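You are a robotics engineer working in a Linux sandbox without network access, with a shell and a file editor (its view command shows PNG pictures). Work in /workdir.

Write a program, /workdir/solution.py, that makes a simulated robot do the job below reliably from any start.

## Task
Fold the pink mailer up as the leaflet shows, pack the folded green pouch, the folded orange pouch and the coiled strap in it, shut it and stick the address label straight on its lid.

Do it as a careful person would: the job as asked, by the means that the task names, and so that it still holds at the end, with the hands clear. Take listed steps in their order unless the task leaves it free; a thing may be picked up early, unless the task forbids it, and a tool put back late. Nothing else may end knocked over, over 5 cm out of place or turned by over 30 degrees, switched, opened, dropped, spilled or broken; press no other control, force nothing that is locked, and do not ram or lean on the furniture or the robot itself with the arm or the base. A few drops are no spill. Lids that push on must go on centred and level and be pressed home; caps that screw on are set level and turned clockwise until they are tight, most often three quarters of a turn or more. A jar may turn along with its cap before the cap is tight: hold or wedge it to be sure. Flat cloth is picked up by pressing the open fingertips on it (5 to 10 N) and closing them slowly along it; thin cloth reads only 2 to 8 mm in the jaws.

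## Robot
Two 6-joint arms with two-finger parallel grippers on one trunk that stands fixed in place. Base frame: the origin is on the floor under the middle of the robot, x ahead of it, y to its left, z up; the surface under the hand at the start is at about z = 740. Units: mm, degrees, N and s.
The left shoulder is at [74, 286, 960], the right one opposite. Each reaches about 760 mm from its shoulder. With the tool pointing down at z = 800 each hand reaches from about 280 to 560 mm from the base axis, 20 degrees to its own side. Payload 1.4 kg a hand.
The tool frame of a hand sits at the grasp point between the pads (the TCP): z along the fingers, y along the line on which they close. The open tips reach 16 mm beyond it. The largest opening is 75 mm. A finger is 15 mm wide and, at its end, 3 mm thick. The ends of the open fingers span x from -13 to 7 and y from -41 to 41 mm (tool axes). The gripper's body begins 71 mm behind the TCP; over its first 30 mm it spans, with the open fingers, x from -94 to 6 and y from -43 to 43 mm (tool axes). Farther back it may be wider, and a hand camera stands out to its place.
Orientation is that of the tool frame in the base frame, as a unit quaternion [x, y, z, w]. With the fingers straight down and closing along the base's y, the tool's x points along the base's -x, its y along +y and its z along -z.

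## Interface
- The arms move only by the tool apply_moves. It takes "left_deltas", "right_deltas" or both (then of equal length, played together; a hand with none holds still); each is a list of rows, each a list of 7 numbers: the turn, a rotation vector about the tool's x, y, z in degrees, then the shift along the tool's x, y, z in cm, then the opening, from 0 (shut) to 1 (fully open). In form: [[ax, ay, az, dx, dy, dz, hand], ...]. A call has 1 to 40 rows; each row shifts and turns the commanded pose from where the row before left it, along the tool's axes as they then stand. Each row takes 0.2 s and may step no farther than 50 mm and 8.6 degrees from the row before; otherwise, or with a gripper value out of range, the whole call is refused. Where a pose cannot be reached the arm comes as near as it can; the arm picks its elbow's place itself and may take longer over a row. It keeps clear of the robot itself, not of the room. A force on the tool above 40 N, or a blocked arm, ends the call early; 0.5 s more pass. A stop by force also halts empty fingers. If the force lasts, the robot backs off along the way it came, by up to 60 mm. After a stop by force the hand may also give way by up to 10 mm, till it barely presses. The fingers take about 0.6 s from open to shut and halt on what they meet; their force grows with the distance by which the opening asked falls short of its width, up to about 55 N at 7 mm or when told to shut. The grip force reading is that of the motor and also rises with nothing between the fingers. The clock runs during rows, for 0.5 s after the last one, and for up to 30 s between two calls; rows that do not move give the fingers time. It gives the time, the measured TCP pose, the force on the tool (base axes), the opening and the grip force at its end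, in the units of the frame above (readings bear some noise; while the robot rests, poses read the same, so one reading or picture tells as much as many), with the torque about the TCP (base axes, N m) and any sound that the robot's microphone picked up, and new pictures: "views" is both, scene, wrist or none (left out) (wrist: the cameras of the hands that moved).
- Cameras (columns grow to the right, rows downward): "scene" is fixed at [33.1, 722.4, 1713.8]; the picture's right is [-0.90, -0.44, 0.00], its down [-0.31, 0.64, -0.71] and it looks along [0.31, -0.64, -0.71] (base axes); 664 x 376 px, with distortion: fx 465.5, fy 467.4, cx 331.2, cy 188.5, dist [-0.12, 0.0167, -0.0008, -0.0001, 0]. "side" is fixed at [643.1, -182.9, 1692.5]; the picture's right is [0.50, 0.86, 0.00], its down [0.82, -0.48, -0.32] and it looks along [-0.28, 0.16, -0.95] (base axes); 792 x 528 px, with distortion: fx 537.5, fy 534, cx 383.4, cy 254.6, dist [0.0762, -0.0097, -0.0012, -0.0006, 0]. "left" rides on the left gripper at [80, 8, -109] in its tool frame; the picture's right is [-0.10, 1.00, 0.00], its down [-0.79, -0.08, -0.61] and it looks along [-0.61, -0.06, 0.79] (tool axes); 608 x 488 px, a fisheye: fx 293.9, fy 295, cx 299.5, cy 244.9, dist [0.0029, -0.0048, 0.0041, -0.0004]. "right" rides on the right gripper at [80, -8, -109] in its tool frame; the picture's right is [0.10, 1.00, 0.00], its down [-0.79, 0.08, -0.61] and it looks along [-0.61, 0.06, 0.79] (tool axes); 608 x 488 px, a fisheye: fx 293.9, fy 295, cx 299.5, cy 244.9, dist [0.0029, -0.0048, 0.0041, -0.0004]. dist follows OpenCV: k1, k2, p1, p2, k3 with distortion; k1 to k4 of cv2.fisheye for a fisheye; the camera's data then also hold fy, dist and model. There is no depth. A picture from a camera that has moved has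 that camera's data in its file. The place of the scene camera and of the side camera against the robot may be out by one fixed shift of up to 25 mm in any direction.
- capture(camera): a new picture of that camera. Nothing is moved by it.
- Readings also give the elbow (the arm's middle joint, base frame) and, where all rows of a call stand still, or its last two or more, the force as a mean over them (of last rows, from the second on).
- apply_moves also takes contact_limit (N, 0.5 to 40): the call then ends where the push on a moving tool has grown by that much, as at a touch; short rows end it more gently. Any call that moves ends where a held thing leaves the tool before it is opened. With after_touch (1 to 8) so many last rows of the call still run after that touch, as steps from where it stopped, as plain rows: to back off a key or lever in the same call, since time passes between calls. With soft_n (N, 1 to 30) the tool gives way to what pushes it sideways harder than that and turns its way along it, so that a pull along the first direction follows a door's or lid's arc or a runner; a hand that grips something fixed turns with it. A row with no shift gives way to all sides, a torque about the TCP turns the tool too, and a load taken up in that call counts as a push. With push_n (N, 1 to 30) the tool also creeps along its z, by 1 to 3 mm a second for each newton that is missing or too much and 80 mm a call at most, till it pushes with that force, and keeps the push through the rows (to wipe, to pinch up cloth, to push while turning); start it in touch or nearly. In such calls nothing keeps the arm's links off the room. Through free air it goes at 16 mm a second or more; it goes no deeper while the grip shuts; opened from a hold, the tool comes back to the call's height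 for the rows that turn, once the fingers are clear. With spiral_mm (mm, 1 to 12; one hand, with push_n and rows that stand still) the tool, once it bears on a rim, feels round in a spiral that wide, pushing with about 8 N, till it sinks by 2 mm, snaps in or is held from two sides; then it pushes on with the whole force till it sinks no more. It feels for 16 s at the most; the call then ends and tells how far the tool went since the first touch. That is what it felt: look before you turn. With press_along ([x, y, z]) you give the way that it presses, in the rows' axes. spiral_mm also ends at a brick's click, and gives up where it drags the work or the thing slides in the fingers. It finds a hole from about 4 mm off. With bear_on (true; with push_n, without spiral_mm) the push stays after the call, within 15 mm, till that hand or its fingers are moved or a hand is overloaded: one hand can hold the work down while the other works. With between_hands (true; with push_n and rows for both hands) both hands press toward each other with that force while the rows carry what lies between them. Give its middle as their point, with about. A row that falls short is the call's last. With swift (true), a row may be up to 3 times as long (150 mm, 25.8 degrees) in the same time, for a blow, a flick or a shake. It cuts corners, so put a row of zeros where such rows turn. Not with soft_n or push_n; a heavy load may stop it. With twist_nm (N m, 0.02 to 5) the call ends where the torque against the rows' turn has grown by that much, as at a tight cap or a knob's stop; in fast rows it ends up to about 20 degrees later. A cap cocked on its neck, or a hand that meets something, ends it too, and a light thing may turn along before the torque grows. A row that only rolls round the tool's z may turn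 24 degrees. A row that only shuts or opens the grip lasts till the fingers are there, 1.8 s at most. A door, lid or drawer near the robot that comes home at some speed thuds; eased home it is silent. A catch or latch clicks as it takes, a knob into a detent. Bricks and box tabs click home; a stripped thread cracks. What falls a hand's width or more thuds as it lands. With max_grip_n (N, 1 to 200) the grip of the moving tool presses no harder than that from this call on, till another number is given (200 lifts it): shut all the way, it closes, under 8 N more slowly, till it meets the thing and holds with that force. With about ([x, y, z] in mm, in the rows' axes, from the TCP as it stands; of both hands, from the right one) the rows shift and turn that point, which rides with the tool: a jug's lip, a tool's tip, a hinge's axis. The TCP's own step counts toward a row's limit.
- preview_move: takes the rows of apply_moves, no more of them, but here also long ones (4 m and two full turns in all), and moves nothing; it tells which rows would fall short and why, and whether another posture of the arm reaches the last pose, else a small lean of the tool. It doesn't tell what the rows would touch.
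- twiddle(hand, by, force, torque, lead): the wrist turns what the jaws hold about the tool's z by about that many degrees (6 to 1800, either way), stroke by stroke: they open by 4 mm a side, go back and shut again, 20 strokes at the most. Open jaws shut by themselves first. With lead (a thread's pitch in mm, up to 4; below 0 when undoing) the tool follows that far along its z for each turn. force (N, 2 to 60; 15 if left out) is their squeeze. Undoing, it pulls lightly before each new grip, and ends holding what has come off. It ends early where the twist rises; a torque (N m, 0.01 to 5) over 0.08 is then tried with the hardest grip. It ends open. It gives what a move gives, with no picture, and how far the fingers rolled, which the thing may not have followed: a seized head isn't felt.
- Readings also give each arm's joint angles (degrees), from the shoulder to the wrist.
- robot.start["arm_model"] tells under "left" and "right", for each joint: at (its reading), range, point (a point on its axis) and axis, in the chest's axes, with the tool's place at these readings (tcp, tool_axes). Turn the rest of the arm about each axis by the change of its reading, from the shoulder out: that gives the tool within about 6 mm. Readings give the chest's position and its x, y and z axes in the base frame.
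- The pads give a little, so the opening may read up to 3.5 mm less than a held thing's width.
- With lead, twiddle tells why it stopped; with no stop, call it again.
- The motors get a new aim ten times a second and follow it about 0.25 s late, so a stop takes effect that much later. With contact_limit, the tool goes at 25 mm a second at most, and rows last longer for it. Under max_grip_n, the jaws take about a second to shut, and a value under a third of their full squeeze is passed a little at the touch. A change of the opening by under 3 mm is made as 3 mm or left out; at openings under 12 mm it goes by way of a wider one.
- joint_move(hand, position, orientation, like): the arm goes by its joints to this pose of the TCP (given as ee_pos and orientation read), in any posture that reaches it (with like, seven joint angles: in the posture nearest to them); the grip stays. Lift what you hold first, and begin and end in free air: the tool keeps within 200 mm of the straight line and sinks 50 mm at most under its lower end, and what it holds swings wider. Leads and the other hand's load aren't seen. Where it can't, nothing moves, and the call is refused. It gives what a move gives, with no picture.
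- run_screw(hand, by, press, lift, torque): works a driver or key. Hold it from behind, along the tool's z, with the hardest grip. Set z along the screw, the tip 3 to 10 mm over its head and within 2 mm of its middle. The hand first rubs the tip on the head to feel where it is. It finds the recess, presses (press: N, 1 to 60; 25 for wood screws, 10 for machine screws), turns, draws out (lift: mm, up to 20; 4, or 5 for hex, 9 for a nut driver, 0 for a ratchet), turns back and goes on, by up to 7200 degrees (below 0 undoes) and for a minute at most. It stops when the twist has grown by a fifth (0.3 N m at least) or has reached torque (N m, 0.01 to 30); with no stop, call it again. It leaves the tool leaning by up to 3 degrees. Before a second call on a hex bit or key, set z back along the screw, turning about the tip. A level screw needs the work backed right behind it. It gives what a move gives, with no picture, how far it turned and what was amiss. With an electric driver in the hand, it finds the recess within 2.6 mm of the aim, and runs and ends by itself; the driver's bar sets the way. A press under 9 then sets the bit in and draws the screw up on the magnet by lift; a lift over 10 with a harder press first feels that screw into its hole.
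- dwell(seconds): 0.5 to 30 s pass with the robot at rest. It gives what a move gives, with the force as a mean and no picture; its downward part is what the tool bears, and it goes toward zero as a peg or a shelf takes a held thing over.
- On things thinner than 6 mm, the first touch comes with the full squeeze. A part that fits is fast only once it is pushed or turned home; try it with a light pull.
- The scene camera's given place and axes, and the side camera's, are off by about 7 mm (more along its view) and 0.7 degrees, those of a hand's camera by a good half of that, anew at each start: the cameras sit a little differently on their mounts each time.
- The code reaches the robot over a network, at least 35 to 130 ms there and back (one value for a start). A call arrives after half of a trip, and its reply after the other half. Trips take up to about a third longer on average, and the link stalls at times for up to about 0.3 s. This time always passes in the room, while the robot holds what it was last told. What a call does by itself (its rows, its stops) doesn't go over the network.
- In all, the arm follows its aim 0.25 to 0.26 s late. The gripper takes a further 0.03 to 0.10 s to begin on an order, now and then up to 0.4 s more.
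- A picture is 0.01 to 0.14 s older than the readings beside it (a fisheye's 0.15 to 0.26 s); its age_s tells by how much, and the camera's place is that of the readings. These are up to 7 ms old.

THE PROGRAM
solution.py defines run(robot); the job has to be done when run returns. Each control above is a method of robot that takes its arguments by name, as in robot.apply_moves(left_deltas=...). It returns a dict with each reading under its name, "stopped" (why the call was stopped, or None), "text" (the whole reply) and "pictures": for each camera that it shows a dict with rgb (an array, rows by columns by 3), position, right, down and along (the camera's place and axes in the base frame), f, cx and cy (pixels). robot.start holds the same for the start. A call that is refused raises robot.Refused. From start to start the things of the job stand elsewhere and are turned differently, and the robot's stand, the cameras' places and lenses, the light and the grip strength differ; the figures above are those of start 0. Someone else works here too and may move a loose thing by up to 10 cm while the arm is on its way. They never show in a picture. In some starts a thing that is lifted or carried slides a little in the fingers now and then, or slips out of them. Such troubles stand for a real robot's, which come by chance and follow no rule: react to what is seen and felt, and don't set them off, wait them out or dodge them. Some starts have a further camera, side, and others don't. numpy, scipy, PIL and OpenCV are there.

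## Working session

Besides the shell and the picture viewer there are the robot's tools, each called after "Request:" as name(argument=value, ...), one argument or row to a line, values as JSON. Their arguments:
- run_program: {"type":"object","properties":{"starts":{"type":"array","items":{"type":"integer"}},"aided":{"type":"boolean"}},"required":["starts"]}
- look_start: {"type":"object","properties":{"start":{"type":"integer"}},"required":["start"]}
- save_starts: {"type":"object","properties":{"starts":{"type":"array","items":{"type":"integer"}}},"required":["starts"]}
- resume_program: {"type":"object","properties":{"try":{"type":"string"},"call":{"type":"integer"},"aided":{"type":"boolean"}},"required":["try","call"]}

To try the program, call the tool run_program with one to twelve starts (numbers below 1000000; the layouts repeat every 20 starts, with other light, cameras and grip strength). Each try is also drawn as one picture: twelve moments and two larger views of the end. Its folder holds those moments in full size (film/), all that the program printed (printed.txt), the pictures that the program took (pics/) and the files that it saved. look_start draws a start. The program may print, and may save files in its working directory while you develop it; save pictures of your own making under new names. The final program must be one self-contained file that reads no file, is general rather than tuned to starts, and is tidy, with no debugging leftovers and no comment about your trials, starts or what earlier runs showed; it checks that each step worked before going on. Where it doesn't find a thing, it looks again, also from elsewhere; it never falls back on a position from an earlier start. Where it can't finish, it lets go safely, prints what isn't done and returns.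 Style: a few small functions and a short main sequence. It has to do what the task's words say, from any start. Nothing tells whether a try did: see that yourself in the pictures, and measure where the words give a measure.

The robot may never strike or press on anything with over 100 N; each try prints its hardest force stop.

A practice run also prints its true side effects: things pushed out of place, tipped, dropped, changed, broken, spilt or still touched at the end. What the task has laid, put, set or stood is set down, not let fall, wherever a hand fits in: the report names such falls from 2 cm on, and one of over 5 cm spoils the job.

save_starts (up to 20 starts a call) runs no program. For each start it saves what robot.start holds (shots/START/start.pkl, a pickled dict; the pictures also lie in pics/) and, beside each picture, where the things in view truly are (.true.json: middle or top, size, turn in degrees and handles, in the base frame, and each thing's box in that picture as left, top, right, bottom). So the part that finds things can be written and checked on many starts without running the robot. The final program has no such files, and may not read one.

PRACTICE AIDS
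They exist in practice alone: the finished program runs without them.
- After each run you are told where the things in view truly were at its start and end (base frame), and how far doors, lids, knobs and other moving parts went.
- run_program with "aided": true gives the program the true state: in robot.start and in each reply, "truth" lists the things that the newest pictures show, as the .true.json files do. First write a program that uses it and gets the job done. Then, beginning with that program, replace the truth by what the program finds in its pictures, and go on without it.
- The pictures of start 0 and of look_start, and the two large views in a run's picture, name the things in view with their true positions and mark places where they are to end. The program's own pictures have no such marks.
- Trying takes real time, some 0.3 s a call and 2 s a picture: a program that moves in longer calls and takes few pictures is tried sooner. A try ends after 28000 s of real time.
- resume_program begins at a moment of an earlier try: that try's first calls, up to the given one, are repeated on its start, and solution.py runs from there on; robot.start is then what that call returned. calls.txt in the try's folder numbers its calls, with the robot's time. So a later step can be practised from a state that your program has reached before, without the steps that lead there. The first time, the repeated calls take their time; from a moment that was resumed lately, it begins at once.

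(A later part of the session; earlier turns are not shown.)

```bash
cd /workdir; sed -n 38,80p src/c_job.py; cat src/d_place.py
```

```text
        self.clicks += sum(line.count("click") for line in reply["text"].split("\n") if line.startswith("heard"))
        for arm in self.arms.values():
            rough = np.array(self.reading[arm.name + "_joint angles"])[JOINTS]
            arm.joints = arm.inverse(read_pose(self.reading, arm.name), rough)[0]
        return reply

    def gap(self, s):
        return self.reading[self.arms[s].name + "_finger_gap"]

    def tip(self, s):
        """Where the fingertips are in the mailer's frame, mirrored for the left hand."""
        return place(inv(self.box) @ self.arms[s].true_pose(), TIP) * (s, 1, 1)

    def lag(self, s):
        """How far the fingertips are from where they should be."""
        return np.linalg.norm(place(self.arms[s].true_pose(), TIP) - place(self.arms[s].goal.pose, TIP))

    def way(self, s, point, along, camera=NEAR, gap=0, force=(0, 0, 0), pad=None, depth=0, share=1, frame=None):
        """A way point with the fingertips at a point; with pad, the one fingertip on that side."""
        frame, mirror = self.box if frame is None else frame, np.array([s, 1.0, 1.0])
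        R, tip = aim(mirror * along, mirror * camera), TIP - depth * Z
        if pad is not None:
            tip = tip + Y * gap / 2 * np.sign(R[:, 1] @ (mirror * pad))
        T = frame @ pose(R, mirror * point - R @ tip)
        return Way(T, gap, wrench(T, frame[:3, :3] @ (mirror * force), tip * (1, share, 1)))

    def move(self, routes, speed=150, spin=38, **options):
        """Take one or both hands through their way points."""
        aims, joints = [], {s: self.arms[s].joints for s in routes}
        for ways in zip(*routes.values()):
            legs = {s: (self.arms[s].goal, way) for s, way in zip(routes, ways)}
            count = int(np.ceil(max(max(*np.divide(apart(a.pose, b.pose), (speed / 5, spin / 5)),
                                        np.linalg.norm(b.load[:3] - a.load[:3]) / 3, 0.5) for a, b in legs.values()) - 1e-6))
            for t in np.arange(1, count + 1) / count:
                aims.append({})
                for s, (a, b) in legs.items():
                    arm = self.arms[s]
                    arm.goal = Way(blend(a.pose, b.pose, t), a.gap + (b.gap - a.gap) * t, a.load + (b.load - a.load) * t)
                    joints[s] = arm.joints_for(arm.goal, joints[s])
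                    aims[-1][s] = arm.nearest(joints[s]), arm.goal.gap
        self.play(aims, options)

    def bridge(self, aims):

# ---------------------------------------------------------------- making room

Item = namedtuple("Item", "half_size u floor")
ITEMS = {"green pouch": Item((48, 23), -23, CARD), "orange pouch": Item((48, 23), -23, CARD + 18),
         "strap": Item((20, 20), 50, CARD)}
# Room that the card and the low hands take up in the mailer's frame, as (u0, u1, v0, v1).
FLAT_ROOM = [(-270, 270, -70, 105), (-155, 155, 105, 225), (-92, 250, 225, 298)]
FOLDING_ROOM = [(-328, 328, -185, 0), (-305, 305, 0, 50), (-295, 295, 50, 215)]
ITEM_ROOM = [(-262, 262, -140, 305)]
FEEDER = (-60, 60, -16, 102)
BLANK = np.vstack([points[::2] for points in RIMS.values()])


def outside(room, frame, points):
    """How far each point lies outside the room's rectangles; below 0 inside."""
    u, v, _ = place(inv(frame), points).T
    return np.min([np.max([u0 - u, u - u1, v0 - v, v - v1], 0) for u0, u1, v0, v1 in room], 0)


class Table:
    """A map of the table top: its near edge, what stands on it, and the spots that are free."""
    STEP, RADIUS, CENTRE = 6, 720, flat(420, -60, 0)

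    def __init__(self, views, box, things):
        ticks = np.arange(-self.RADIUS, self.RADIUS + 0.1, self.STEP)
        cells = place(self.CENTRE, np.dstack([*np.meshgrid(ticks, ticks), np.zeros((len(ticks),) * 2)]))
        maps = np.array([view.plan(view.evidence(wood), self.CENTRE, self.RADIUS, self.STEP) for view in views])
        bare = np.uint8(maps.max(0) > 0.5)
        covered = [place(box, points) for points in RIMS.values()]
        covered += [place(things[name], rim(rectangle(-a, a, -b, b), 50)) for name, ((a, b), *_) in ITEMS.items()]
        for points in covered:
            corners = [np.int32((points - cells[0, 0])[:, :2] / self.STEP + 0.5)]
            cv2.polylines(cv2.fillPoly(bare, corners, 1), corners, True, 1, 5)
        xs, front = cells[0, :, 0], place(box, BLANK)[:, 0].min()
        rise = np.convolve(maps[:, np.abs(cells[:, 0, 1] + 50) < 300].mean((0, 1)), [1, 1, 0, -1, -1], "same")
        self.edge = xs[np.argmax(rise * (np.abs(xs - front + 15) < 80))]
        solid = np.uint8((maps.min(0) < -0.5) & (bare == 0) & (xs > box[0, 3] + 100))
        solid = cv2.morphologyEx(solid, cv2.MORPH_OPEN, np.ones((5, 5)))
        self.feeder = place(things["label"], rim(rectangle(*FEEDER), 10))
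        self.obstacles = np.vstack([cells[solid > cv2.erode(solid, np.ones((5, 5)))], self.feeder])
        free = cv2.erode(cv2.morphologyEx(bare, cv2.MORPH_CLOSE, np.ones((5, 5))), np.ones((19, 19)))
        self.spots = cells[(free > 0) & (xs > self.edge + 60)][::7]

    def intrusion(self, room, frame):
        return max(0, -outside(room, frame, self.obstacles).min())


def choose_stations(job):
    """Where to raise the back wall, while the blank is long, and where to do the rest."""
    def best(room, margin, xs, wanted, y):
        return min((25 * job.table.intrusion(room, flat(x, y, -90)) + 30 * max(0, job.table.edge + margin - x) + abs(x - wanted), x, y)
                   for x in xs)

    pairs = [(best(FLAT_ROOM, 68, range(255, 406, 10), 335, y), best(FOLDING_ROOM, 95, range(385, 426, 10), 400, y))
             for y in range(-180, 61, 10)]
    job.stations = [flat(x, y, -90) for _, x, y in min(pairs, key=lambda p: p[0][0] + p[1][0] + np.interp(p[0][2], (-180, -120, 0, 60), (430, 72, 0, 36)))]


def slide_path(job):
    """Poses that take the flat blank to its station, with a detour where the straight way is blocked."""
    start, end = job.box, job.stations[0]
    routes = [[start, end]] + [[start, pose(start[:3, :3], via), pose(end[:3, :3], via), end]
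                               for via in block(np.arange(260, 441, 45), np.arange(-200, 101, 50), [TABLE])]
    room = [(-225, 225, -60, 60), (-146, 146, -118, 205), (-85, 85, 205, 283)]

    def poses(route):
        return [blend(a, b, t) for a, b in zip(route, route[1:])
                for t in np.linspace(0, 1, int(np.divide(apart(a, b), (25, 7)).max()) + 2)[1:]]

    def cost(path):
        return len(path) + sum(max(job.table.intrusion(room, T) - 3, 0) + max(job.table.edge + 70 - T[0, 3], 0) for T in path)

    return [start] + min(map(poses, routes), key=cost)


def hold_way(job, s, spot, box, out, z, force=(0, 0, 0)):
    """Shut fingertips at a notch of the blank's rim, leaning as far as the arm needs to get there."""
    point = place(box, (*spot, z)) + out
    radial = (point - job.arms[s].points[0]) * (1, 1, 0)
    along = lean(12) @ flat(0, 0, -90)[:3, :3].T * (1, s, 1) + unit(radial) * np.interp(np.linalg.norm(radial), (420, 580, 660), (0, 0.5, 0.9))
    R = aim(along, np.array([-0.2, -s, 0]))
    T = pose(R, point - R @ TIP)
    return Way(T, 0, wrench(T, np.array(force, float)))


def slide_blank(job):
    """Set a fingertip in each of two opposite notches and slide the blank along its path as far as they can."""
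    path = slide_path(job)

    def stretch(spots):
        for k, box in enumerate(path):
            tips = {s: place(box, (*spot, 0)) for s, spot in spots.items()}
            near_feeder = min(np.linalg.norm(job.table.feeder - tip, axis=1).min() for tip in tips.values()) < 40
            if near_feeder or tips[LEFT][1] - tips[RIGHT][1] < 125 or not all(
                    job.arms[s].reaches(hold_way(job, s, spots[s], box, 0, 0)) for s in spots):
                return k
        return len(path)

    notches = (((104, 120), (-104, 120)), ((0, -111), (86, 226)), ((0, -111), (-86, 226)))
    spots = max(({RIGHT: a, LEFT: b} for pair in notches for a, b in (pair, pair[::-1])), key=stretch)
    path = path[:stretch(spots)]
    if len(path) < 2:
        raise Trouble("no hold on the blank is within reach")

    def both(*steps):
        def way(s, box, out, z, press=0, squeeze=0, before=None):
            inward = box[:3, :3] @ unit([*np.subtract(spots[-s], spots[s]), 0])
            drift = np.zeros(3) if before is None else place(box, (*spots[s], 0)) - place(before, (*spots[s], 0))
            force = squeeze * inward - press * Z + (0.5 * press + 1) * drift / (np.linalg.norm(drift) + 2)
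            return hold_way(job, s, spots[s], box, -out * inward, z, force)
        return {s: [way(s, *step) for step in steps] for s in spots}

    for s, (way,) in both((path[0], 14, 90)).items():
        job.travel(s, way)
    job.move(both((path[0], 14, 15)))
    job.move(both((path[0], 14, 0), (path[0], 14, 0, 9), (path[0], 0, 0, 7, 4.5),
                  *[(box, 0, 0, 7, 3, before) for before, box in zip(path, path[1:])]), 50, 15)
    job.box = path[-1]
    job.catch_up(spots, X + Y, 7)
    job.move(both((job.box, 0, 0, 7, 3), (job.box, 4, 0, 2), (job.box, 12, 6), (job.box, 14, 90)), 80)
    job.rest(LEFT)
    job.look(RIGHT)


def at_station(job, slack):
    distance, angle = apart(job.box, job.stations[0])
    dx, dy = job.box[:2, 3] - job.stations[0][:2, 3]
    return max(distance / 18, angle / 5, -dx / 10, dy / 11) < slack


# ---------------------------------------------------------------- the things to pack

Grip = namedtuple("Grip", "lean offset tilt opening")


def item_way(job, frame, grip, z, gap):
    """The hand over an item whose u points toward the camera; z counts from where it grips."""
    R = rot(X, grip.tilt)
    height = 4 + 7 * abs(polar(grip.lean)[1]) + gap / 2 * abs(polar(grip.tilt)[1])
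    return job.way(RIGHT, (grip.offset + 4 - grip.lean / 4.5, 0, height + z), R @ lean(grip.lean), R @ OUT, gap, frame=frame)


def choose_grip(job, name, packable):
    """The easiest grip within reach, as a frame on the item and how the hand sits in it; None if there is none."""
    round_item = name == "strap"
    options = block(range(0, 360, 20 if round_item else 180), (0,) if round_item else (0, 12, -12, 24, -24),
                    (14, 22, 6) if packable else (14, 22, 4, 32, 40, 47, -6, -16), (0,) if round_item else (10, 22) if packable else (10, 22, 30),
                    (0,) if packable else (0, 6, -6), (75, 62))
    others = [([(-a, a, -b, b)], job.things[other]) for other, ((a, b), *_) in ITEMS.items() if other != name]
    toward = job.arms[RIGHT].points[0] - job.things[name][:3, 3]

    def cost(option):
        heading, skew, leaning, offset, tilt, opening = option
        facing = unit(toward[:2]) @ polar(yaw_of(job.things[name]) + heading + 30)
        return abs(skew) / 12 + abs(leaning - 14) / 12 + offset / 15 + abs(tilt) / 5 + (75 - opening) / 10 - facing / 2

    for elbow, (heading, skew, *grip) in block((33,) if packable else (33, 0), sorted(options, key=cost)):
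        frame, grip = job.things[name] @ flat(0, 0, heading + skew, 0), Grip(*grip)
        tips = place(frame, block(grip.offset + np.array([-18, 8]), np.array([-1, 1]) * (grip.opening / 2 + 3), [0]))
        if (all(outside(room, other, tips).min() > 3 for room, other in others)
                and all(job.arms[RIGHT].reaches(item_way(job, frame, grip, z, grip.opening), 5, elbow) for z in (0, 70))):
            return frame, grip
    return None


def pick(job, name, packable):
    """Look at an item from close above, grip it, and return its frame and the grip."""
    for _ in range(4):
        choice = choose_grip(job, name, packable)
        if choice is None:
            raise Trouble(f"no grip on the {name} is within reach")
        frame, grip = choice
        job.travel(RIGHT, item_way(job, frame, grip, 75, grip.opening), max_grip_n=200)
        score, seen = find_exactly(name, [job.view(RIGHT)], job.things[name], 130)
        if score < 0.4:
            job.go(RIGHT, raised(job.arms[RIGHT].goal, 80))
            locate(job, name)
            continue
        before, job.things[name] = job.things[name], seen
        turn = 0 if name == "strap" else (yaw_of(inv(before) @ seen) + 90) % 180 - 90
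        frame = pose(rot(Z, turn) @ frame[:3, :3], seen[:3, 3])
        if apart(before, seen)[0] < 25 and abs(turn) < 12 and job.arms[RIGHT].reaches(item_way(job, frame, grip, 0, 75), 2, 0):
            job.go(RIGHT, *[item_way(job, frame, grip, z, grip.opening) for z in (40, 20)])
            job.go(RIGHT, item_way(job, frame, grip, 0, grip.opening), speed=60)
            width = 2 * ITEMS[name].half_size[1]
            job.go(RIGHT, *[item_way(job, frame, grip, 0, width)._replace(gap=0)] * 6, max_grip_n=20)
            if holds(job, name):
                return frame, grip
            job.go(RIGHT, *[item_way(job, frame, grip, z, grip.opening) for z in (0, 0, 0, 75)], max_grip_n=200)
    raise Trouble(f"could not grip the {name}")


def holds(job, name):
    return -14 < job.gap(RIGHT) - 2 * ITEMS[name].half_size[1] < 8


def carried(job, name, frame, grip, z):
    return item_way(job, frame, grip, z, 2 * ITEMS[name].half_size[1])._replace(gap=0)


def item_clearance(job, points):
    """How far points are from all that the mailer and the hands will sweep."""
    if "tray" in job.done:
        return outside([(-120, 190, -90, 120)], job.box, points)
    return np.min([outside(ITEM_ROOM, frame, points) for frame in (*slide_path(job)[::2], *job.stations)], 0)


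def well_placed(job, name):
    a, b = ITEMS[name].half_size
    corners = place(job.things[name], block((-a, a), (-b, b), [0]))
    return item_clearance(job, corners).min() > 0 and choose_grip(job, name, True) is not None


def swivel(job, name):
    """Push one end of a far pouch away, so that its other end swings round within reach."""
    thing = job.things[name]
    away = unit((thing[:3, 3] - job.arms[RIGHT].points[0]) * (1, 1, 0))
    signs, R = np.sign(away @ thing[:3, :2]), aim(1.3 * away - Z, np.cross(away, Z))

    def at(angle, z):
        point = place(thing, (*signs * ((-25, 0) + 63 * polar(angle) + 25 * polar(angle - 90)), z))
        return Way(pose(R, point - R @ TIP), 0, NO_LOAD)

    job.travel(RIGHT, at(-18, 70))
    job.go(RIGHT, *[at(angle, 8) for angle in (-18, 0, 16, 32, 50)], at(25, 10), at(10, 80), speed=60)
    job.things[name] = thing @ hinge(-25 * signs[0] * X, Z, 48 * signs.prod())


def set_aside(job, name):
    """Carry an item low over the table to a free spot from which it can be packed."""
    if name != "strap" and choose_grip(job, name, False) is None:
        swivel(job, name)
    frame, grip = pick(job, name, False)
    shoulder, spots = job.arms[RIGHT].points[0], job.table.spots
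    reach = np.linalg.norm((spots - shoulder)[:, :2], axis=1)
    room = np.min([np.linalg.norm(spots - job.things[other][:3, 3], axis=1) for other in ITEMS if other != name], 0)
    costs = 10 * np.maximum(58 - item_clearance(job, spots), 0) + np.linalg.norm(spots - frame[:3, 3], axis=1) / 4 + np.maximum(reach - 460, 0)
    usable = (room > 105) & (reach < 590) & (spots[:, 1] < job.box[1, 3])
    targets = (flat(*spot[:2], np.degrees(np.arctan2(*(shoulder - spot)[1::-1])) + turn)
               for spot in spots[usable][np.argsort(costs[usable])] for turn in (30, 60))
    target = next((T for T in targets if all(job.arms[RIGHT].reaches(item_way(job, T, g, z, 75), 10)
                                             for g in (grip, Grip(22, 10, 0, 75)) for z in (0, 70))), frame)
    job.go(RIGHT, carried(job, name, frame, grip, 26), speed=80)
    if holds(job, name):
        job.travel(RIGHT, carried(job, name, target, grip, 26))
        job.things[name] = target
    if holds(job, name):
        job.go(RIGHT, carried(job, name, target, grip, 1), speed=60)
    low = job.arms[RIGHT].goal._replace(gap=grip.opening)
    job.go(RIGHT, low, low, low, raised(low, 80), max_grip_n=200)
    score, seen = find_exactly(name, [job.view(RIGHT)], job.things[name], 130)
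    job.things[name] = seen
    if score < 0.4:
        job.go(RIGHT, raised(low, 160))
        locate(job, name)


def make_room(job):
    """Move the items out of the way and slide the blank to where both hands can work on it."""
    choose_stations(job)
    for name in sorted(ITEMS, key=lambda name: job.things[name][1, 3]):
        until(job, f"set the {name} aside", lambda: well_placed(job, name), set_aside, name)
    job.go(RIGHT, raised(job.arms[RIGHT].goal, max(0, 140 - job.tip(RIGHT)[2])))
    job.look(RIGHT)
    slack = iter((1, 1, 1, 1, 1.3, 1.6, 2))
    until(job, "slide the blank", lambda: at_station(job, next(slack)), slide_blank, tries=6)
    calibrate(job)
    job.views = []
    job.rest(RIGHT)


def pack_item(job, name):
    """Set an item down in the tray, with the jaws across it and the hand clear of the lid."""
    if choose_grip(job, name, True) is None:
        set_aside(job, name)
    frame, grip = pick(job, name, True)
    item, tilted = ITEMS[name], grip._replace(tilt=16)

    def over(z, u=item.u):
        v = np.interp(item.floor + z, (3, 23, 50, 85), (11, 8, -3, -8))
        return carried(job, name, job.box @ flat(u, v, 0, item.floor), tilted, z)

    top = 88 - item.floor
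    job.go(RIGHT, carried(job, name, frame, grip, 26), speed=80)
    if holds(job, name):
        job.travel(RIGHT, over(top, 185))
    if holds(job, name):
        job.go(RIGHT, over(top))
    if holds(job, name):
        job.go(RIGHT, over(50 - item.floor), over(20), speed=80)
        job.go(RIGHT, over(0), speed=40)
        job.go(RIGHT, *[over(z)._replace(gap=job.gap(RIGHT) + 9) for z in (0, 0, 0, 0, 20, 50 - item.floor)], speed=60)
    else:
        job.go(RIGHT, raised(job.arms[RIGHT].goal, max(0, 100 - job.tip(RIGHT)[2])))
    job.travel(RIGHT, over(top + 10, item.u + 10)._replace(gap=66), max_grip_n=200)
    score, seen = find_exactly(name, [job.view(RIGHT)], job.box @ flat(item.u, 0, 0, item.floor), 90)
    inside = score > 0.25 and outside([(-70, 70, -36, 36)], job.box, seen[None, :3, 3])[0] < 0
    job.look(RIGHT)
    if inside:
        job.things[name] = seen
        job.done.add(name)
    else:
        locate(job, name)
```

```bash
cd /workdir; cat src/e_fold.py
```

```text
# ---------------------------------------------------------------- holding the card

def hold(job, s, u, v, force=20, inward=8, forward=28, camera=NEAR):
    """Press the card down on the table with the shut fingertips."""
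    def at(z, push=0):
        return job.way(s, (u, v, CARD + z), lean(inward, forward), camera, force=(0, 0, -push))
    job.travel(s, at(88))
    job.go(s, at(12))
    job.go(s, at(0), at(0, force), speed=30)


def release(job, s, height=88):
    job.go(s, unloaded(job.arms[s].goal), raised(job.arms[s].goal, height))


def grab(job, s):
    """Hold the tray down by its front wall."""
    def at(z, gap, push=0):
        return job.way(s, (56, -56.6, z), lean(40), OUT, gap, force=(0, 0, -push))
    job.travel(s, at(95, 30))
    job.go(s, at(42, 30))
    job.go(s, *[at(42, 0)] * 4, max_grip_n=200)
    if not 0.8 < job.gap(s) < 8:
        raise Trouble("the front wall is not between the fingers")
    job.go(s, at(42, 0, 12))


def ungrab(job, s):
    way = unloaded(job.arms[s].goal)
    job.go(s, way, way._replace(gap=36), withdrawn(way, 50)._replace(gap=36))


def drag(job, box):
    """Slide the mailer by its front wall."""
    grab(job, LEFT)
    way = unloaded(job.arms[LEFT].goal)
    job.go(LEFT, way, way._replace(pose=box @ inv(job.box) @ way.pose), speed=50, spin=15)
    job.box = box
    ungrab(job, LEFT)
    job.rest(LEFT)
    job.look(RIGHT)


def straighten(job):
    """Turn the mailer back square to the robot, so that both arms keep their reach."""
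    until(job, "straighten the mailer", lambda: abs(yaw_of(job.box) + 90) < 5.5, drag, job.stations[1])


def curl(job, s, point, toward, camera, tilt, force=23, span=71, forward=0):
    """Lift a flap's edge: one finger presses beside its crease, the other grips the edge and tilts up."""
    def at(z, angle, gap, push=0, draw=0):
        along = rot(toward, forward) @ (toward * polar(angle)[1] - Z * polar(angle)[0])
        return job.way(s, (*point, z), along, camera, gap, -push * Z - draw * toward, -toward,
                       share=np.interp(angle, (-3.5, 2.5), (0.25, 1)))

    job.travel(s, at(70, -3.5, 75), max_grip_n=200)
    for start, end in ((-3.5, -0.5), (-4.5, -1.5), (-3.5, 0.5)):
        job.go(s, at(14, start, 75), max_grip_n=200)
        job.go(s, at(CARD, start, 75), at(CARD, start, 75, force), speed=30)
        job.go(s, *[at(CARD, a, span - 2, force, 2)._replace(gap=span - 14) for a in np.linspace(start, end, 14)], max_grip_n=6)
        gap = job.gap(s)
        if gap > span - 11.5:
            job.go(s, *[at(CARD, a, gap, force)._replace(gap=span - 19) for a in (2.5, tilt)], spin=18, max_grip_n=8)
            if job.gap(s) > span - 16:
                return
        job.go(s, raised(job.arms[s].goal, 0), raised(job.arms[s].goal, 14))
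    raise Trouble("the fingers slid over the card's edge")


def uncurl(job, s):
    way = job.arms[s].goal._replace(gap=75)
    job.go(s, way._replace(load=way.load * 0.8), unloaded(way), raised(way, 60), max_grip_n=200)


def curl_side(job, s, tilt=33, forward=0):
    """Bend the end of a side up a little, so that a finger can get under it later."""
    near = np.clip(300 - job.box[0, 3], 0, 25)
    curl(job, s, (151, near - forward / 1.5), X, NEAR, tilt, forward=forward - near / 3)
    job.wait(1.4, s)
    uncurl(job, s)
    job.done.add(("curl", s))
    job.angles["inner", s] = 10
    job.look(s)


# ---------------------------------------------------------------- front and back walls

def wall_point(end, angle, radius, off=0):
    """(v, z) of a point this far from a wall's crease, and off its outer face."""
    v, z = WALL_FOOT + radius * polar(angle) + off * polar(angle - 90)
    return end * v, z


def wall_force(end, angle, force):
    return 0, end * force * polar(angle + 90)[0], force * polar(angle + 90)[1]


def felt_angle(job, s, end):
    """A wall's angle, from the fingertip that presses on it."""
    _, v, z = job.tip(s)
    return np.degrees(np.arctan2(z - WALL_FOOT[1], end * v - WALL_FOOT[0])) % 360 - 2 * end


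def press_over(job, s, end, at):
    """Press a wall far past upright, harder and harder, so that it springs back to upright."""
    name, angle = WALL[end], 138
    goal = 146 + 4 * sum((name, k) in job.done for k in range(3))
    for force in range(12, 30, 2):
        job.push(s, [at(angle + 2, force)] * 8, 20, 0)
        if job.lag(s) > 26:
            raise Trouble(f"the finger slid off the {name} wall")
        angle = min(felt_angle(job, s, end), 156)
        if angle >= goal:
            break
    job.push(s, [at(angle, 9)], 40, 0)
    job.wait(2, s)
    job.done.add((name, (goal - 146) // 4))
    job.angles.update({name: 88, **{(name + " ear", side): -25 for side in job.arms}})


def walls_unsure(end):
    return {WALL[end]: (0, 98), **{(WALL[end] + " ear", s): (-50, 10) for s in (RIGHT, LEFT)}}


def back_way(job, angle, u, radius, leaning, bearing, force=0, off=0, steep=0):
    return job.way(RIGHT, (u, *wall_point(BACK, angle, radius, off)), slant(leaning, bearing),
                   force=wall_force(BACK, angle + steep, force))


def under_lid(job, angle):
    """The finger under the tuck, lifting the back wall and the lid as one."""
    return back_way(job, angle, np.interp(angle, (5, 25), (55, 48)), 198 - max(0, angle - 60) / 3, 62, 30 - angle / 3.2,
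                    min(angle / 15, 1.2), min(angle / 10, 5))


def beside_lid(job, angle):
    return [back_way(job, angle, u, radius, leaning, 30 - angle / 3.2, off=5) for u, radius, leaning in ((205, 150, 45), (150, 200, 62))]


def lift_back(job):
    """The left hand tips the back wall up by its ear; the right one gets under the tuck and lifts."""
    job.travel(RIGHT, back_way(job, 35, 190, 150, 45, 30))
    job.go(RIGHT, back_way(job, 8, 125, 195, 60, 30))
    curl(job, LEFT, (110, 48), Y, OUT, 5, span=66)
    job.go(RIGHT, back_way(job, 2, 100, 198, 62, 30), back_way(job, 3, 56, 198, 62, 30), speed=60)
    uncurl(job, LEFT)
    hold(job, LEFT, 50, max(-35, max(245, job.table.edge + 35) - job.box[0, 3]), inward=25, forward=0, camera=OUT)
    job.go(RIGHT, *[under_lid(job, a) for a in range(5, 81, 5)], speed=100)
    job.wait(1)
    job.go(RIGHT, *[unloaded(under_lid(job, a)) for a in range(75, 24, -10)], *beside_lid(job, 28)[::-1], speed=120)
    release(job, LEFT)
    job.rest(LEFT)
    job.look(RIGHT, {"back": (0, 80)})


def bend_back(job):
    """Fold the back wall far over, with the left hand on the side that lies flat."""
    start, room = max(job.angles["back"] - 10, 10), job.box[0, 3] - 235
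    near = np.clip(310 - place(job.box, (-152, -15, 0))[0], 0, 85)
    hold(job, LEFT, 152, near / 3 - 15, inward=30, forward=-near / 4)
    job.travel(RIGHT, beside_lid(job, start + 15)[0])
    job.go(RIGHT, beside_lid(job, start)[1], unloaded(under_lid(job, start)))
    job.go(RIGHT, *[under_lid(job, a) for a in np.arange(start + 5, 96, 5)], speed=100)

    def over(angle, radius, leaning, off, steep=0):
        radius = max(48, min(radius, room / -polar(angle)[0]))
        return back_way(job, angle, 10, radius, leaning, 0, 250 / radius, off, steep)

    job.push(RIGHT, [over(105, 175, 55, 5), over(120, 150, 48, 5), over(135, 130, 42, 5)], 100, 0.6)
    job.push(RIGHT, [over(134, 100, 38, 4, 25), over(134, 70, 34, 3, 30), over(134, 45, 30, 3, 30)], 60, 0.6)
    press_over(job, RIGHT, BACK, lambda angle, force: back_way(job, angle, 10, 48, 30, 0, force, 2, 12))
    job.go(RIGHT, *[back_way(job, *step) for step in (
        (140, 10, 48, 30, 0, 5, 3), (125, 30, 50, 42, 0, 2, 7), (105, 50, 50, 52, 0, 1, 8), (80, 70, 50, 52, 0, 0, 10),
        (70, 120, 50, 52, 0, 0, 22), (70, 190, 80, 45, 10, 0, 22))], speed=80)
    release(job, LEFT)
    job.rest(LEFT)
    job.look(RIGHT, walls_unsure(BACK))


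def shove(job, station):
    """Push the mailer forward by its back wall with both hands."""
    def both(*steps):
        forward = np.interp(job.box[0, 3], (260, 320), (20, 34))
        return {s: [job.way(s, (78, v, z), lean(24, forward), OUT, frame=box) for v, z, box in steps] for s in job.arms}
    job.move(both((15, 90, job.box), (30, 16, job.box)))
    job.move(both(*[(56, 16, blend(job.box, station, t)) for t in np.linspace(0, 1, 4)]), 50)
    job.box = station
    job.move(both((25, 20, station), (10, 90, station)))
    job.rest(LEFT)
    job.look(RIGHT, {"back": (50, 110)})


def front_way(job, s, angle, force=0, radius=48, off=2.5, steep=0, u=78, inward=34):
    """A finger on the front wall; it pushes a little toward the middle, so that the mailer does not turn."""
    point = (u, *wall_point(FRONT, angle, radius, off))
    forward = min(np.interp(angle, (45, 90, 140), (33, 36, 26)), (place(job.box, point * np.array([s, 1, 1]))[0] - 205) / 2.4)
    push = wall_force(FRONT, angle + steep, force) - force * np.interp(angle, (105, 130), (0.3, 0)) * X
    return job.way(s, point, lean(np.interp(angle, (45, 90), (18, inward)), forward), OUT, force=push)


def under_front(job, angle, force=0, out=0, radius=None):
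    """The left finger under the front wall's edge, with its tip on the wall once that is steep enough."""
    radius = radius or np.interp(angle, (20, 60), (53, 50))
    return front_way(job, LEFT, angle, force, radius + out, np.interp(angle, (20, 70), (12, 2.5)) + out / 3,
                     np.interp(angle, (20, 55, 70, 100), (37, 2, -5, 12)), np.interp(angle, (90, 120), (70, 78)), 32)


def lift_front(job):
    """The right hand tips the mailer back by its lid, so that the left one can get under the front wall and lift it."""
    def on_lid(tipped, radius=215):
        return job.way(RIGHT, (12, *wall_point(BACK, job.angles["back"] - tipped, radius, -3)), lean(25, 40), OUT)

    def prop(out, z, press=0):
        way = under_front(job, 20, out=out, radius=46)
        return raised(way, z + 1)._replace(load=wrench(way.pose, -press * Z))

    job.travel(LEFT, prop(30, 90))
    job.go(LEFT, prop(30, 12))
    job.travel(RIGHT, on_lid(-16))
    job.go(RIGHT, on_lid(-5))
    job.go(RIGHT, on_lid(8, 206), on_lid(19, 196), speed=45)
    job.go(LEFT, prop(28, 4), prop(0, 4), prop(0, 0, 5), speed=40)
    job.go(RIGHT, on_lid(-5, 205), on_lid(-24, 190), speed=60)
    hold(job, RIGHT, 20, -2, 21, 26, 10, OUT)
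    job.push(LEFT, [under_front(job, a, force) for a, force in ((20, 4.8), (32, 4.6), (44, 4.4), (56, 4.4))], 30, 0.7)
    job.push(LEFT, [under_front(job, a, 4.8) for a in (70, 82, 92)], 30, 0.7)
    job.push(LEFT, [under_front(job, 80, 2), under_front(job, 62), under_front(job, 45, out=16),
                    raised(under_front(job, 45, out=20), 65)], 60, 0.5)
    release(job, RIGHT)
    job.rest(RIGHT)
    job.look(LEFT, {"front": (0, 80)})


def bend_front(job):
    """Fold the front wall far over, with the right hand on the base."""
    def at(*arguments, **options):
        return front_way(job, LEFT, *arguments, **options)
    start = min(job.angles["front"], 70)
    hold(job, RIGHT, 18, 28, 21, 31, 19, OUT)
    job.travel(LEFT, at(75, 0, 105, 14))
    job.go(LEFT, at(start + 5, 0, 85, 18), at(start, 0, 54, 16))
    job.push(LEFT, [under_front(job, a, min((a - start - 4) / 11, 5), radius=53) for a in np.linspace(start + 10, 135, 9)], share=0.7)
    press_over(job, LEFT, FRONT, lambda angle, force: at(angle, force, off=1.5, steep=15))
    job.go(LEFT, at(140, 5), at(120, 2), at(100), at(80), at(70), at(70, 0, 100, 10), speed=60)
    release(job, RIGHT)
    job.rest(RIGHT)
    job.look(LEFT, walls_unsure(FRONT))


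def fold_walls(job):
    """Fold the back wall and the front wall up."""
    for s in job.arms:
        until(job, "curl a side", lambda: ("curl", s) in job.done, curl_side, s, tries=4)
    until(job, "lift the back wall", lambda: job.angles["back"] > 18, lift_back, tries=4)
    until(job, "fold the back wall", lambda: job.angles["back"] > 76, bend_back)
    until(job, "move the mailer up", lambda: job.box[0, 3] > job.stations[1][0, 3] - 16, shove, job.stations[1])
    until(job, "lift the front wall", lambda: job.angles["front"] > 33, lift_front, tries=4)
    until(job, "fold the front wall", lambda: job.angles["front"] > 78, bend_front)


# ---------------------------------------------------------------- ears and sides

def fold_ear(job, s, end):
    name = (WALL[end] + " ear", s)
    wall = polar(min(job.angles[WALL[end]], 90) - 2)
    up, inward = np.r_[0, end * wall[0], wall[1]], np.r_[0, -end * wall[1], wall[0]]

    def at(angle, off=5, force=0, height=18, radius=None):
        c, n = polar(angle)
        radial, onward = c * X + n * inward, c * inward - n * X
        radius = radius or np.interp(angle, (-40, 10), (52, 38))
        point = np.array([92.4, end * WALL_FOOT[0], WALL_FOOT[1]]) + height * up + radius * radial - off * onward
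        if end == BACK:
            return job.way(s, point, slant(48, np.interp(angle, (-30, 0, 70, 150), (10, 15, 45, 80))), force=force * onward)
        return job.way(s, point - np.interp(angle, (110, 150), (5, 0)) * onward,
                       slant(np.interp(angle, (-25, 15), (38, 46)), np.interp(angle, (30, 55, 90), (30, 18, -2))), OUT, force=force * onward)

    start = np.clip(job.angles[name] - 4, -48, -15)
    high, low = (90, 70) if end == BACK else (50, 50)
    job.travel(s, at(start, 14, height=95, radius=high))
    job.go(s, at(start, 16, height=30, radius=low), at(start, 16))
    for angles in (np.linspace(start, 65, 10), np.linspace(75, 150, 9)):
        job.go(s, *[at(a, 5, min(1.6, (a - start) / 15)) for a in angles], speed=70)
        if job.lag(s) > 22:
            raise Trouble(f"the {name[0]} is stuck")
    job.wait(2, s)
    job.go(s, *[at(a) for a in (130, 105, 85, 65)], at(55, 15, height=80, radius=65), speed=90)
    job.angles[name] = 86
    job.done.add(name)


def ears_in(job, s):
    return all((wall + " ear", s) in job.done and job.angles[wall + " ear", s] > 45 for wall in WALL.values())


def fold_ears(job, s):
    job.look(s, {(wall + " ear", s): (-50, 90) for wall in WALL.values()})
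    hold(job, -s, 38, -16, inward=6, forward=20)
    for end in (BACK, FRONT):
        if job.angles[WALL[end] + " ear", s] < 45 or (WALL[end] + " ear", s) not in job.done:
            fold_ear(job, s, end)
    release(job, -s)
    job.rest(-s)
    job.look(s, {(wall + " ear", s): (-50, 90) for wall in WALL.values()})


def true_up_walls(job, s):
    """Push the back and the front wall to upright again; their creases keep them there."""
    def back(angle, off=9, u=121, radius=125, force=0):
        return job.way(s, (u, *wall_point(BACK, angle, radius, off)), slant(58, 9), force=wall_force(BACK, angle, force))

    def front(angle, force, radius, off):
        return front_way(job, s, angle, force, radius, off, u=70, inward=20)

    if job.angles["back"] < 88:
        start = job.angles["back"] - 5
        job.travel(s, back(100, 0, 195, 145))
        job.go(s, back(start, 12, 180), back(start, 12))
        if job.lag(s) > 15:
            raise Trouble("the finger did not get behind the lid")
        job.go(s, back(start + 6), back(94, force=0.5), speed=60)
        job.go(s, back(84), back(82, 12, 180), back(100, 0, 195, 145))
    job.travel(s, front(62, 0, 135, 10))
    job.go(s, front(62, 0, 45, 10))
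    job.go(s, front(92, 1, 45, 2), speed=40)
    job.go(s, front(78, 0, 45, 10), front(78, 0, 135, 10))
    job.angles.update(back=89, front=88)


def side_names(s):
    return [(name, s) for name in ("outer", "top", "inner")]


def side_point(outer, inner, radius, off):
    """(u, z) of a point on a side's inner wall, this far from its crease and off its lower face."""
    return (95.7, 1.4) + 61.1 * polar(outer) + 6.8 * polar((outer + inner) / 2) + radius * polar(inner) + off * polar(inner - 90)


def prop_side(job, s):
    """Lift a side by its curled end with the pad of one finger, so that it stays half way up."""
    def at(outer, inner, grip=0, force=0, out=0, up=0):
        u, z = side_point(outer, inner, 59, 1.4)
        push = force * polar(inner + 90) - grip * polar(inner)
        return job.way(s, (u + out, -5, z + up), lean(20, 30), NEAR, 45, (push[0], 0, push[1]), X,
                       np.interp(inner, (8, 25, 70), (6, 9, 17)))
    hold(job, -s, 16, -3, inward=13, forward=29)
    job.travel(s, at(0, 8, out=9, up=90))
    job.go(s, at(0, 8, out=9, up=15))
    job.go(s, at(0, 8, out=9), at(0, 8), at(0, 8, 3.5), speed=25)
    job.go(s, *[at(a, b, np.interp(a, (6, 28), (3.5, 0)), min(1.2, a / 5))
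                for a, b in ((2, 12), (6, 20), (12, 30), (20, 42), (30, 54), (42, 67))], speed=25)
    job.go(s, *[at(a, a + 26, 0, 1.6) for a in (55, 68, 82)], speed=50)
    job.go(s, at(60, 78), at(42, 58), at(42, 58, out=8, up=45), speed=80)
    release(job, -s)
    job.rest(-s)
    job.look(s, dict(zip(side_names(s), ((0, 70), (0, 30), (0, 45)))))
    if job.angles["outer", s] < 10 and job.angles["top", s] + job.angles["inner", s] < 12:
        curl_side(job, s, 25, 30)


def straddle(job, s, point, inward, forward, gap, force, pad):
    """Open fingers astride a side, with one fingertip at (u, z) and pushing with (u, z) newtons."""
    R = rot(Y, inward)
    return job.way(s, np.insert(point, 1, 28), R @ rot(X, forward) @ -Z, R @ NEAR, gap, np.insert(force, 1, 0), pad)


def rolling(job, s, angle, radius, inward, forward, force=2.5, steep=0):
    """One finger turns the inner wall in while the other backs the outer wall."""
    point = (95.7, 62.5) + 6.8 * polar(min(angle - 20, 175)) + radius * polar(angle) + 1.4 * polar(angle - 90)
    gap = min(75, (np.interp(angle, (140, 180), (104, 98.5)) - point[0]) / polar(inward)[0])
    return straddle(job, s, point, inward, forward, gap, force * polar(angle + 90 + steep), -X)


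def raise_side(job, s):
    """Push a propped side on till its outer wall stands, then bend its top over by a push close to the crease."""
    def at(outer, inner, force=0, off=3):
        u, z = side_point(outer, inner, 40, off)
        return job.way(s, (u, 28, z), slant(56, 15 + outer / 3.5), force=force * np.insert(polar(inner + 90), 1, 0))
    outer, _, inner = np.cumsum([job.angles[name] for name in side_names(s)])
    job.travel(s, raised(at(outer, inner, off=55), 85))
    job.go(s, at(outer, inner, off=30), at(outer, inner, off=12))
    job.go(s, *[at(a, b, force) for a, b, force in np.linspace((outer, inner, 1), (90, 112, 2), 6)], speed=60)
    for radius in (9.5, 13, 16):
        job.push(s, [rolling(job, s, 112, 24, 52, 34, 2, 30), rolling(job, s, 112, radius, 50, 34, 2.8, 33)], 25, 1, 25)
        job.catch_up([s], Z, 4)
        job.push(s, [rolling(job, s, 120, radius, 49, 34, 4.5), rolling(job, s, 135, radius, 48, 35, 7, 6)], 25, 1, 25)
        height = job.tip(s)[2]
        job.push(s, [rolling(job, s, 160, radius, 45, 37, 8, 5)], 25, 1, 25)
        job.push(s, [rolling(job, s, 190, radius, 42, 39, 9)], 25, 1, 25)
        if job.tip(s)[2] < height - 9:
            job.push(s, [rolling(job, s, 190, 20, 38, 41, 4), rolling(job, s, 190, 38, 33, 43)], 25, 1, 25)
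            return
        job.push(s, [rolling(job, s, 135, radius, 48, 35, 2), rolling(job, s, 112, 30, 52, 34, 1.5, -30)], 25, 1, 25)
    raise Trouble("the side's top does not bend over")


def raise_again(job, s):
    """Stand up a side that has been rolled over and has sprung back, with the inner finger above it."""
    def at(outer, force=0, off=1.5):
        return straddle(job, s, (95.7, 1.4) + 46 * polar(outer) + off * polar(outer - 90), 55, 32, 62, force * polar(outer + 90), X)
    job.travel(s, raised(at(45, off=35), 90))
    job.go(s, at(45, off=35), at(42, off=8))
    job.push(s, [at(a, force) for a, force in ((50, 0), (65, 1), (80, 2), (90, 2.5))], 40, 1, 25)
    job.push(s, [rolling(job, s, 185, 38, 33, 43)], 40, 1, 25)


def seat_side(job, s):
    """Pinch the rolled side, which brings its tabs over their slots, and press them home with the palm."""
    def at(z, gap, push=0):
        way = job.way(s, (97.5 - max(gap, 9) / 2, 30, z), lean(0, 47), gap=gap)
        return way._replace(load=wrench(way.pose, -push * Z, np.array([6, 0, -71])))

    clicks, holder = job.clicks, job.arms[-s].goal
    job.push(s, [rolling(job, s, *step) for step in ((205, 41, 24, 45), (220, 45, 12, 47), (236, 48, 3, 47))] + [at(18, 36, 1)], 30, 0, 20)
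    job.done.add(("rolled", s))
    job.go(-s, holder._replace(load=wrench(holder.pose, -8 * Z)))
    if job.tip(s)[2] < 34:
        job.go(s, *[at(18, gap) for gap in (32, 28, 24, 20, 16, 0, 0, 0)], speed=20)
    if 5 < job.gap(s) < 11.5:
        job.go(s, at(16, 0, 3), at(13, 0, 14), speed=15)
        for push in (15, 20, 25, 28):
            job.go(s, *[at(13, 0, push)] * 4, max_grip_n=9)
            if job.clicks > clicks + 1:
                break
        job.go(s, *[at(13, 14, min(push - 5, 16))] * 2, at(18, 30), max_grip_n=9)
    job.go(s, *[at(18, 30)] * 2, raised(at(18, 30), 75), max_grip_n=200)
    return job.clicks > clicks


def roll_side(job, s):
    """Fold a side up, roll it over the ears and click its tabs into their slots."""
    chain, again = side_names(s), ("rolled", s) in job.done
    until(job, "lift a side", lambda: again or job.angles["outer", s] > 28, prop_side, s, tries=4)
    hold(job, -s, 44, -16, inward=7, forward=20)
    if again:
        raise_again(job, s)
    else:
        true_up_walls(job, s)
        raise_side(job, s)
    job.angles.update(zip(chain, (50, 48, 64)))
    if seat_side(job, s):
        locked = chain + [(wall + " ear", s) for wall in WALL.values()]
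        job.angles.update(dict.fromkeys(locked, 90), back=88, front=88)
        job.fixed.update(locked)
    release(job, -s)
    job.rest(-s)
    job.look(s, {} if chain[0] in job.fixed else {chain[0]: (40, 90)})


def fold_sides(job):
    """Turn the four ears in, then fold both sides up and roll them over."""
    for s in (RIGHT, LEFT):
        straighten(job)
        until(job, "fold the ears in", lambda: ears_in(job, s), fold_ears, s)
    for s in (LEFT, RIGHT):
        straighten(job)
        until(job, "roll a side over", lambda: ("inner", s) in job.fixed, roll_side, s, tries=4)
    job.fixed.update(WALL.values())
    job.angles.update(back=90, front=90)
    job.done.add("tray")
```

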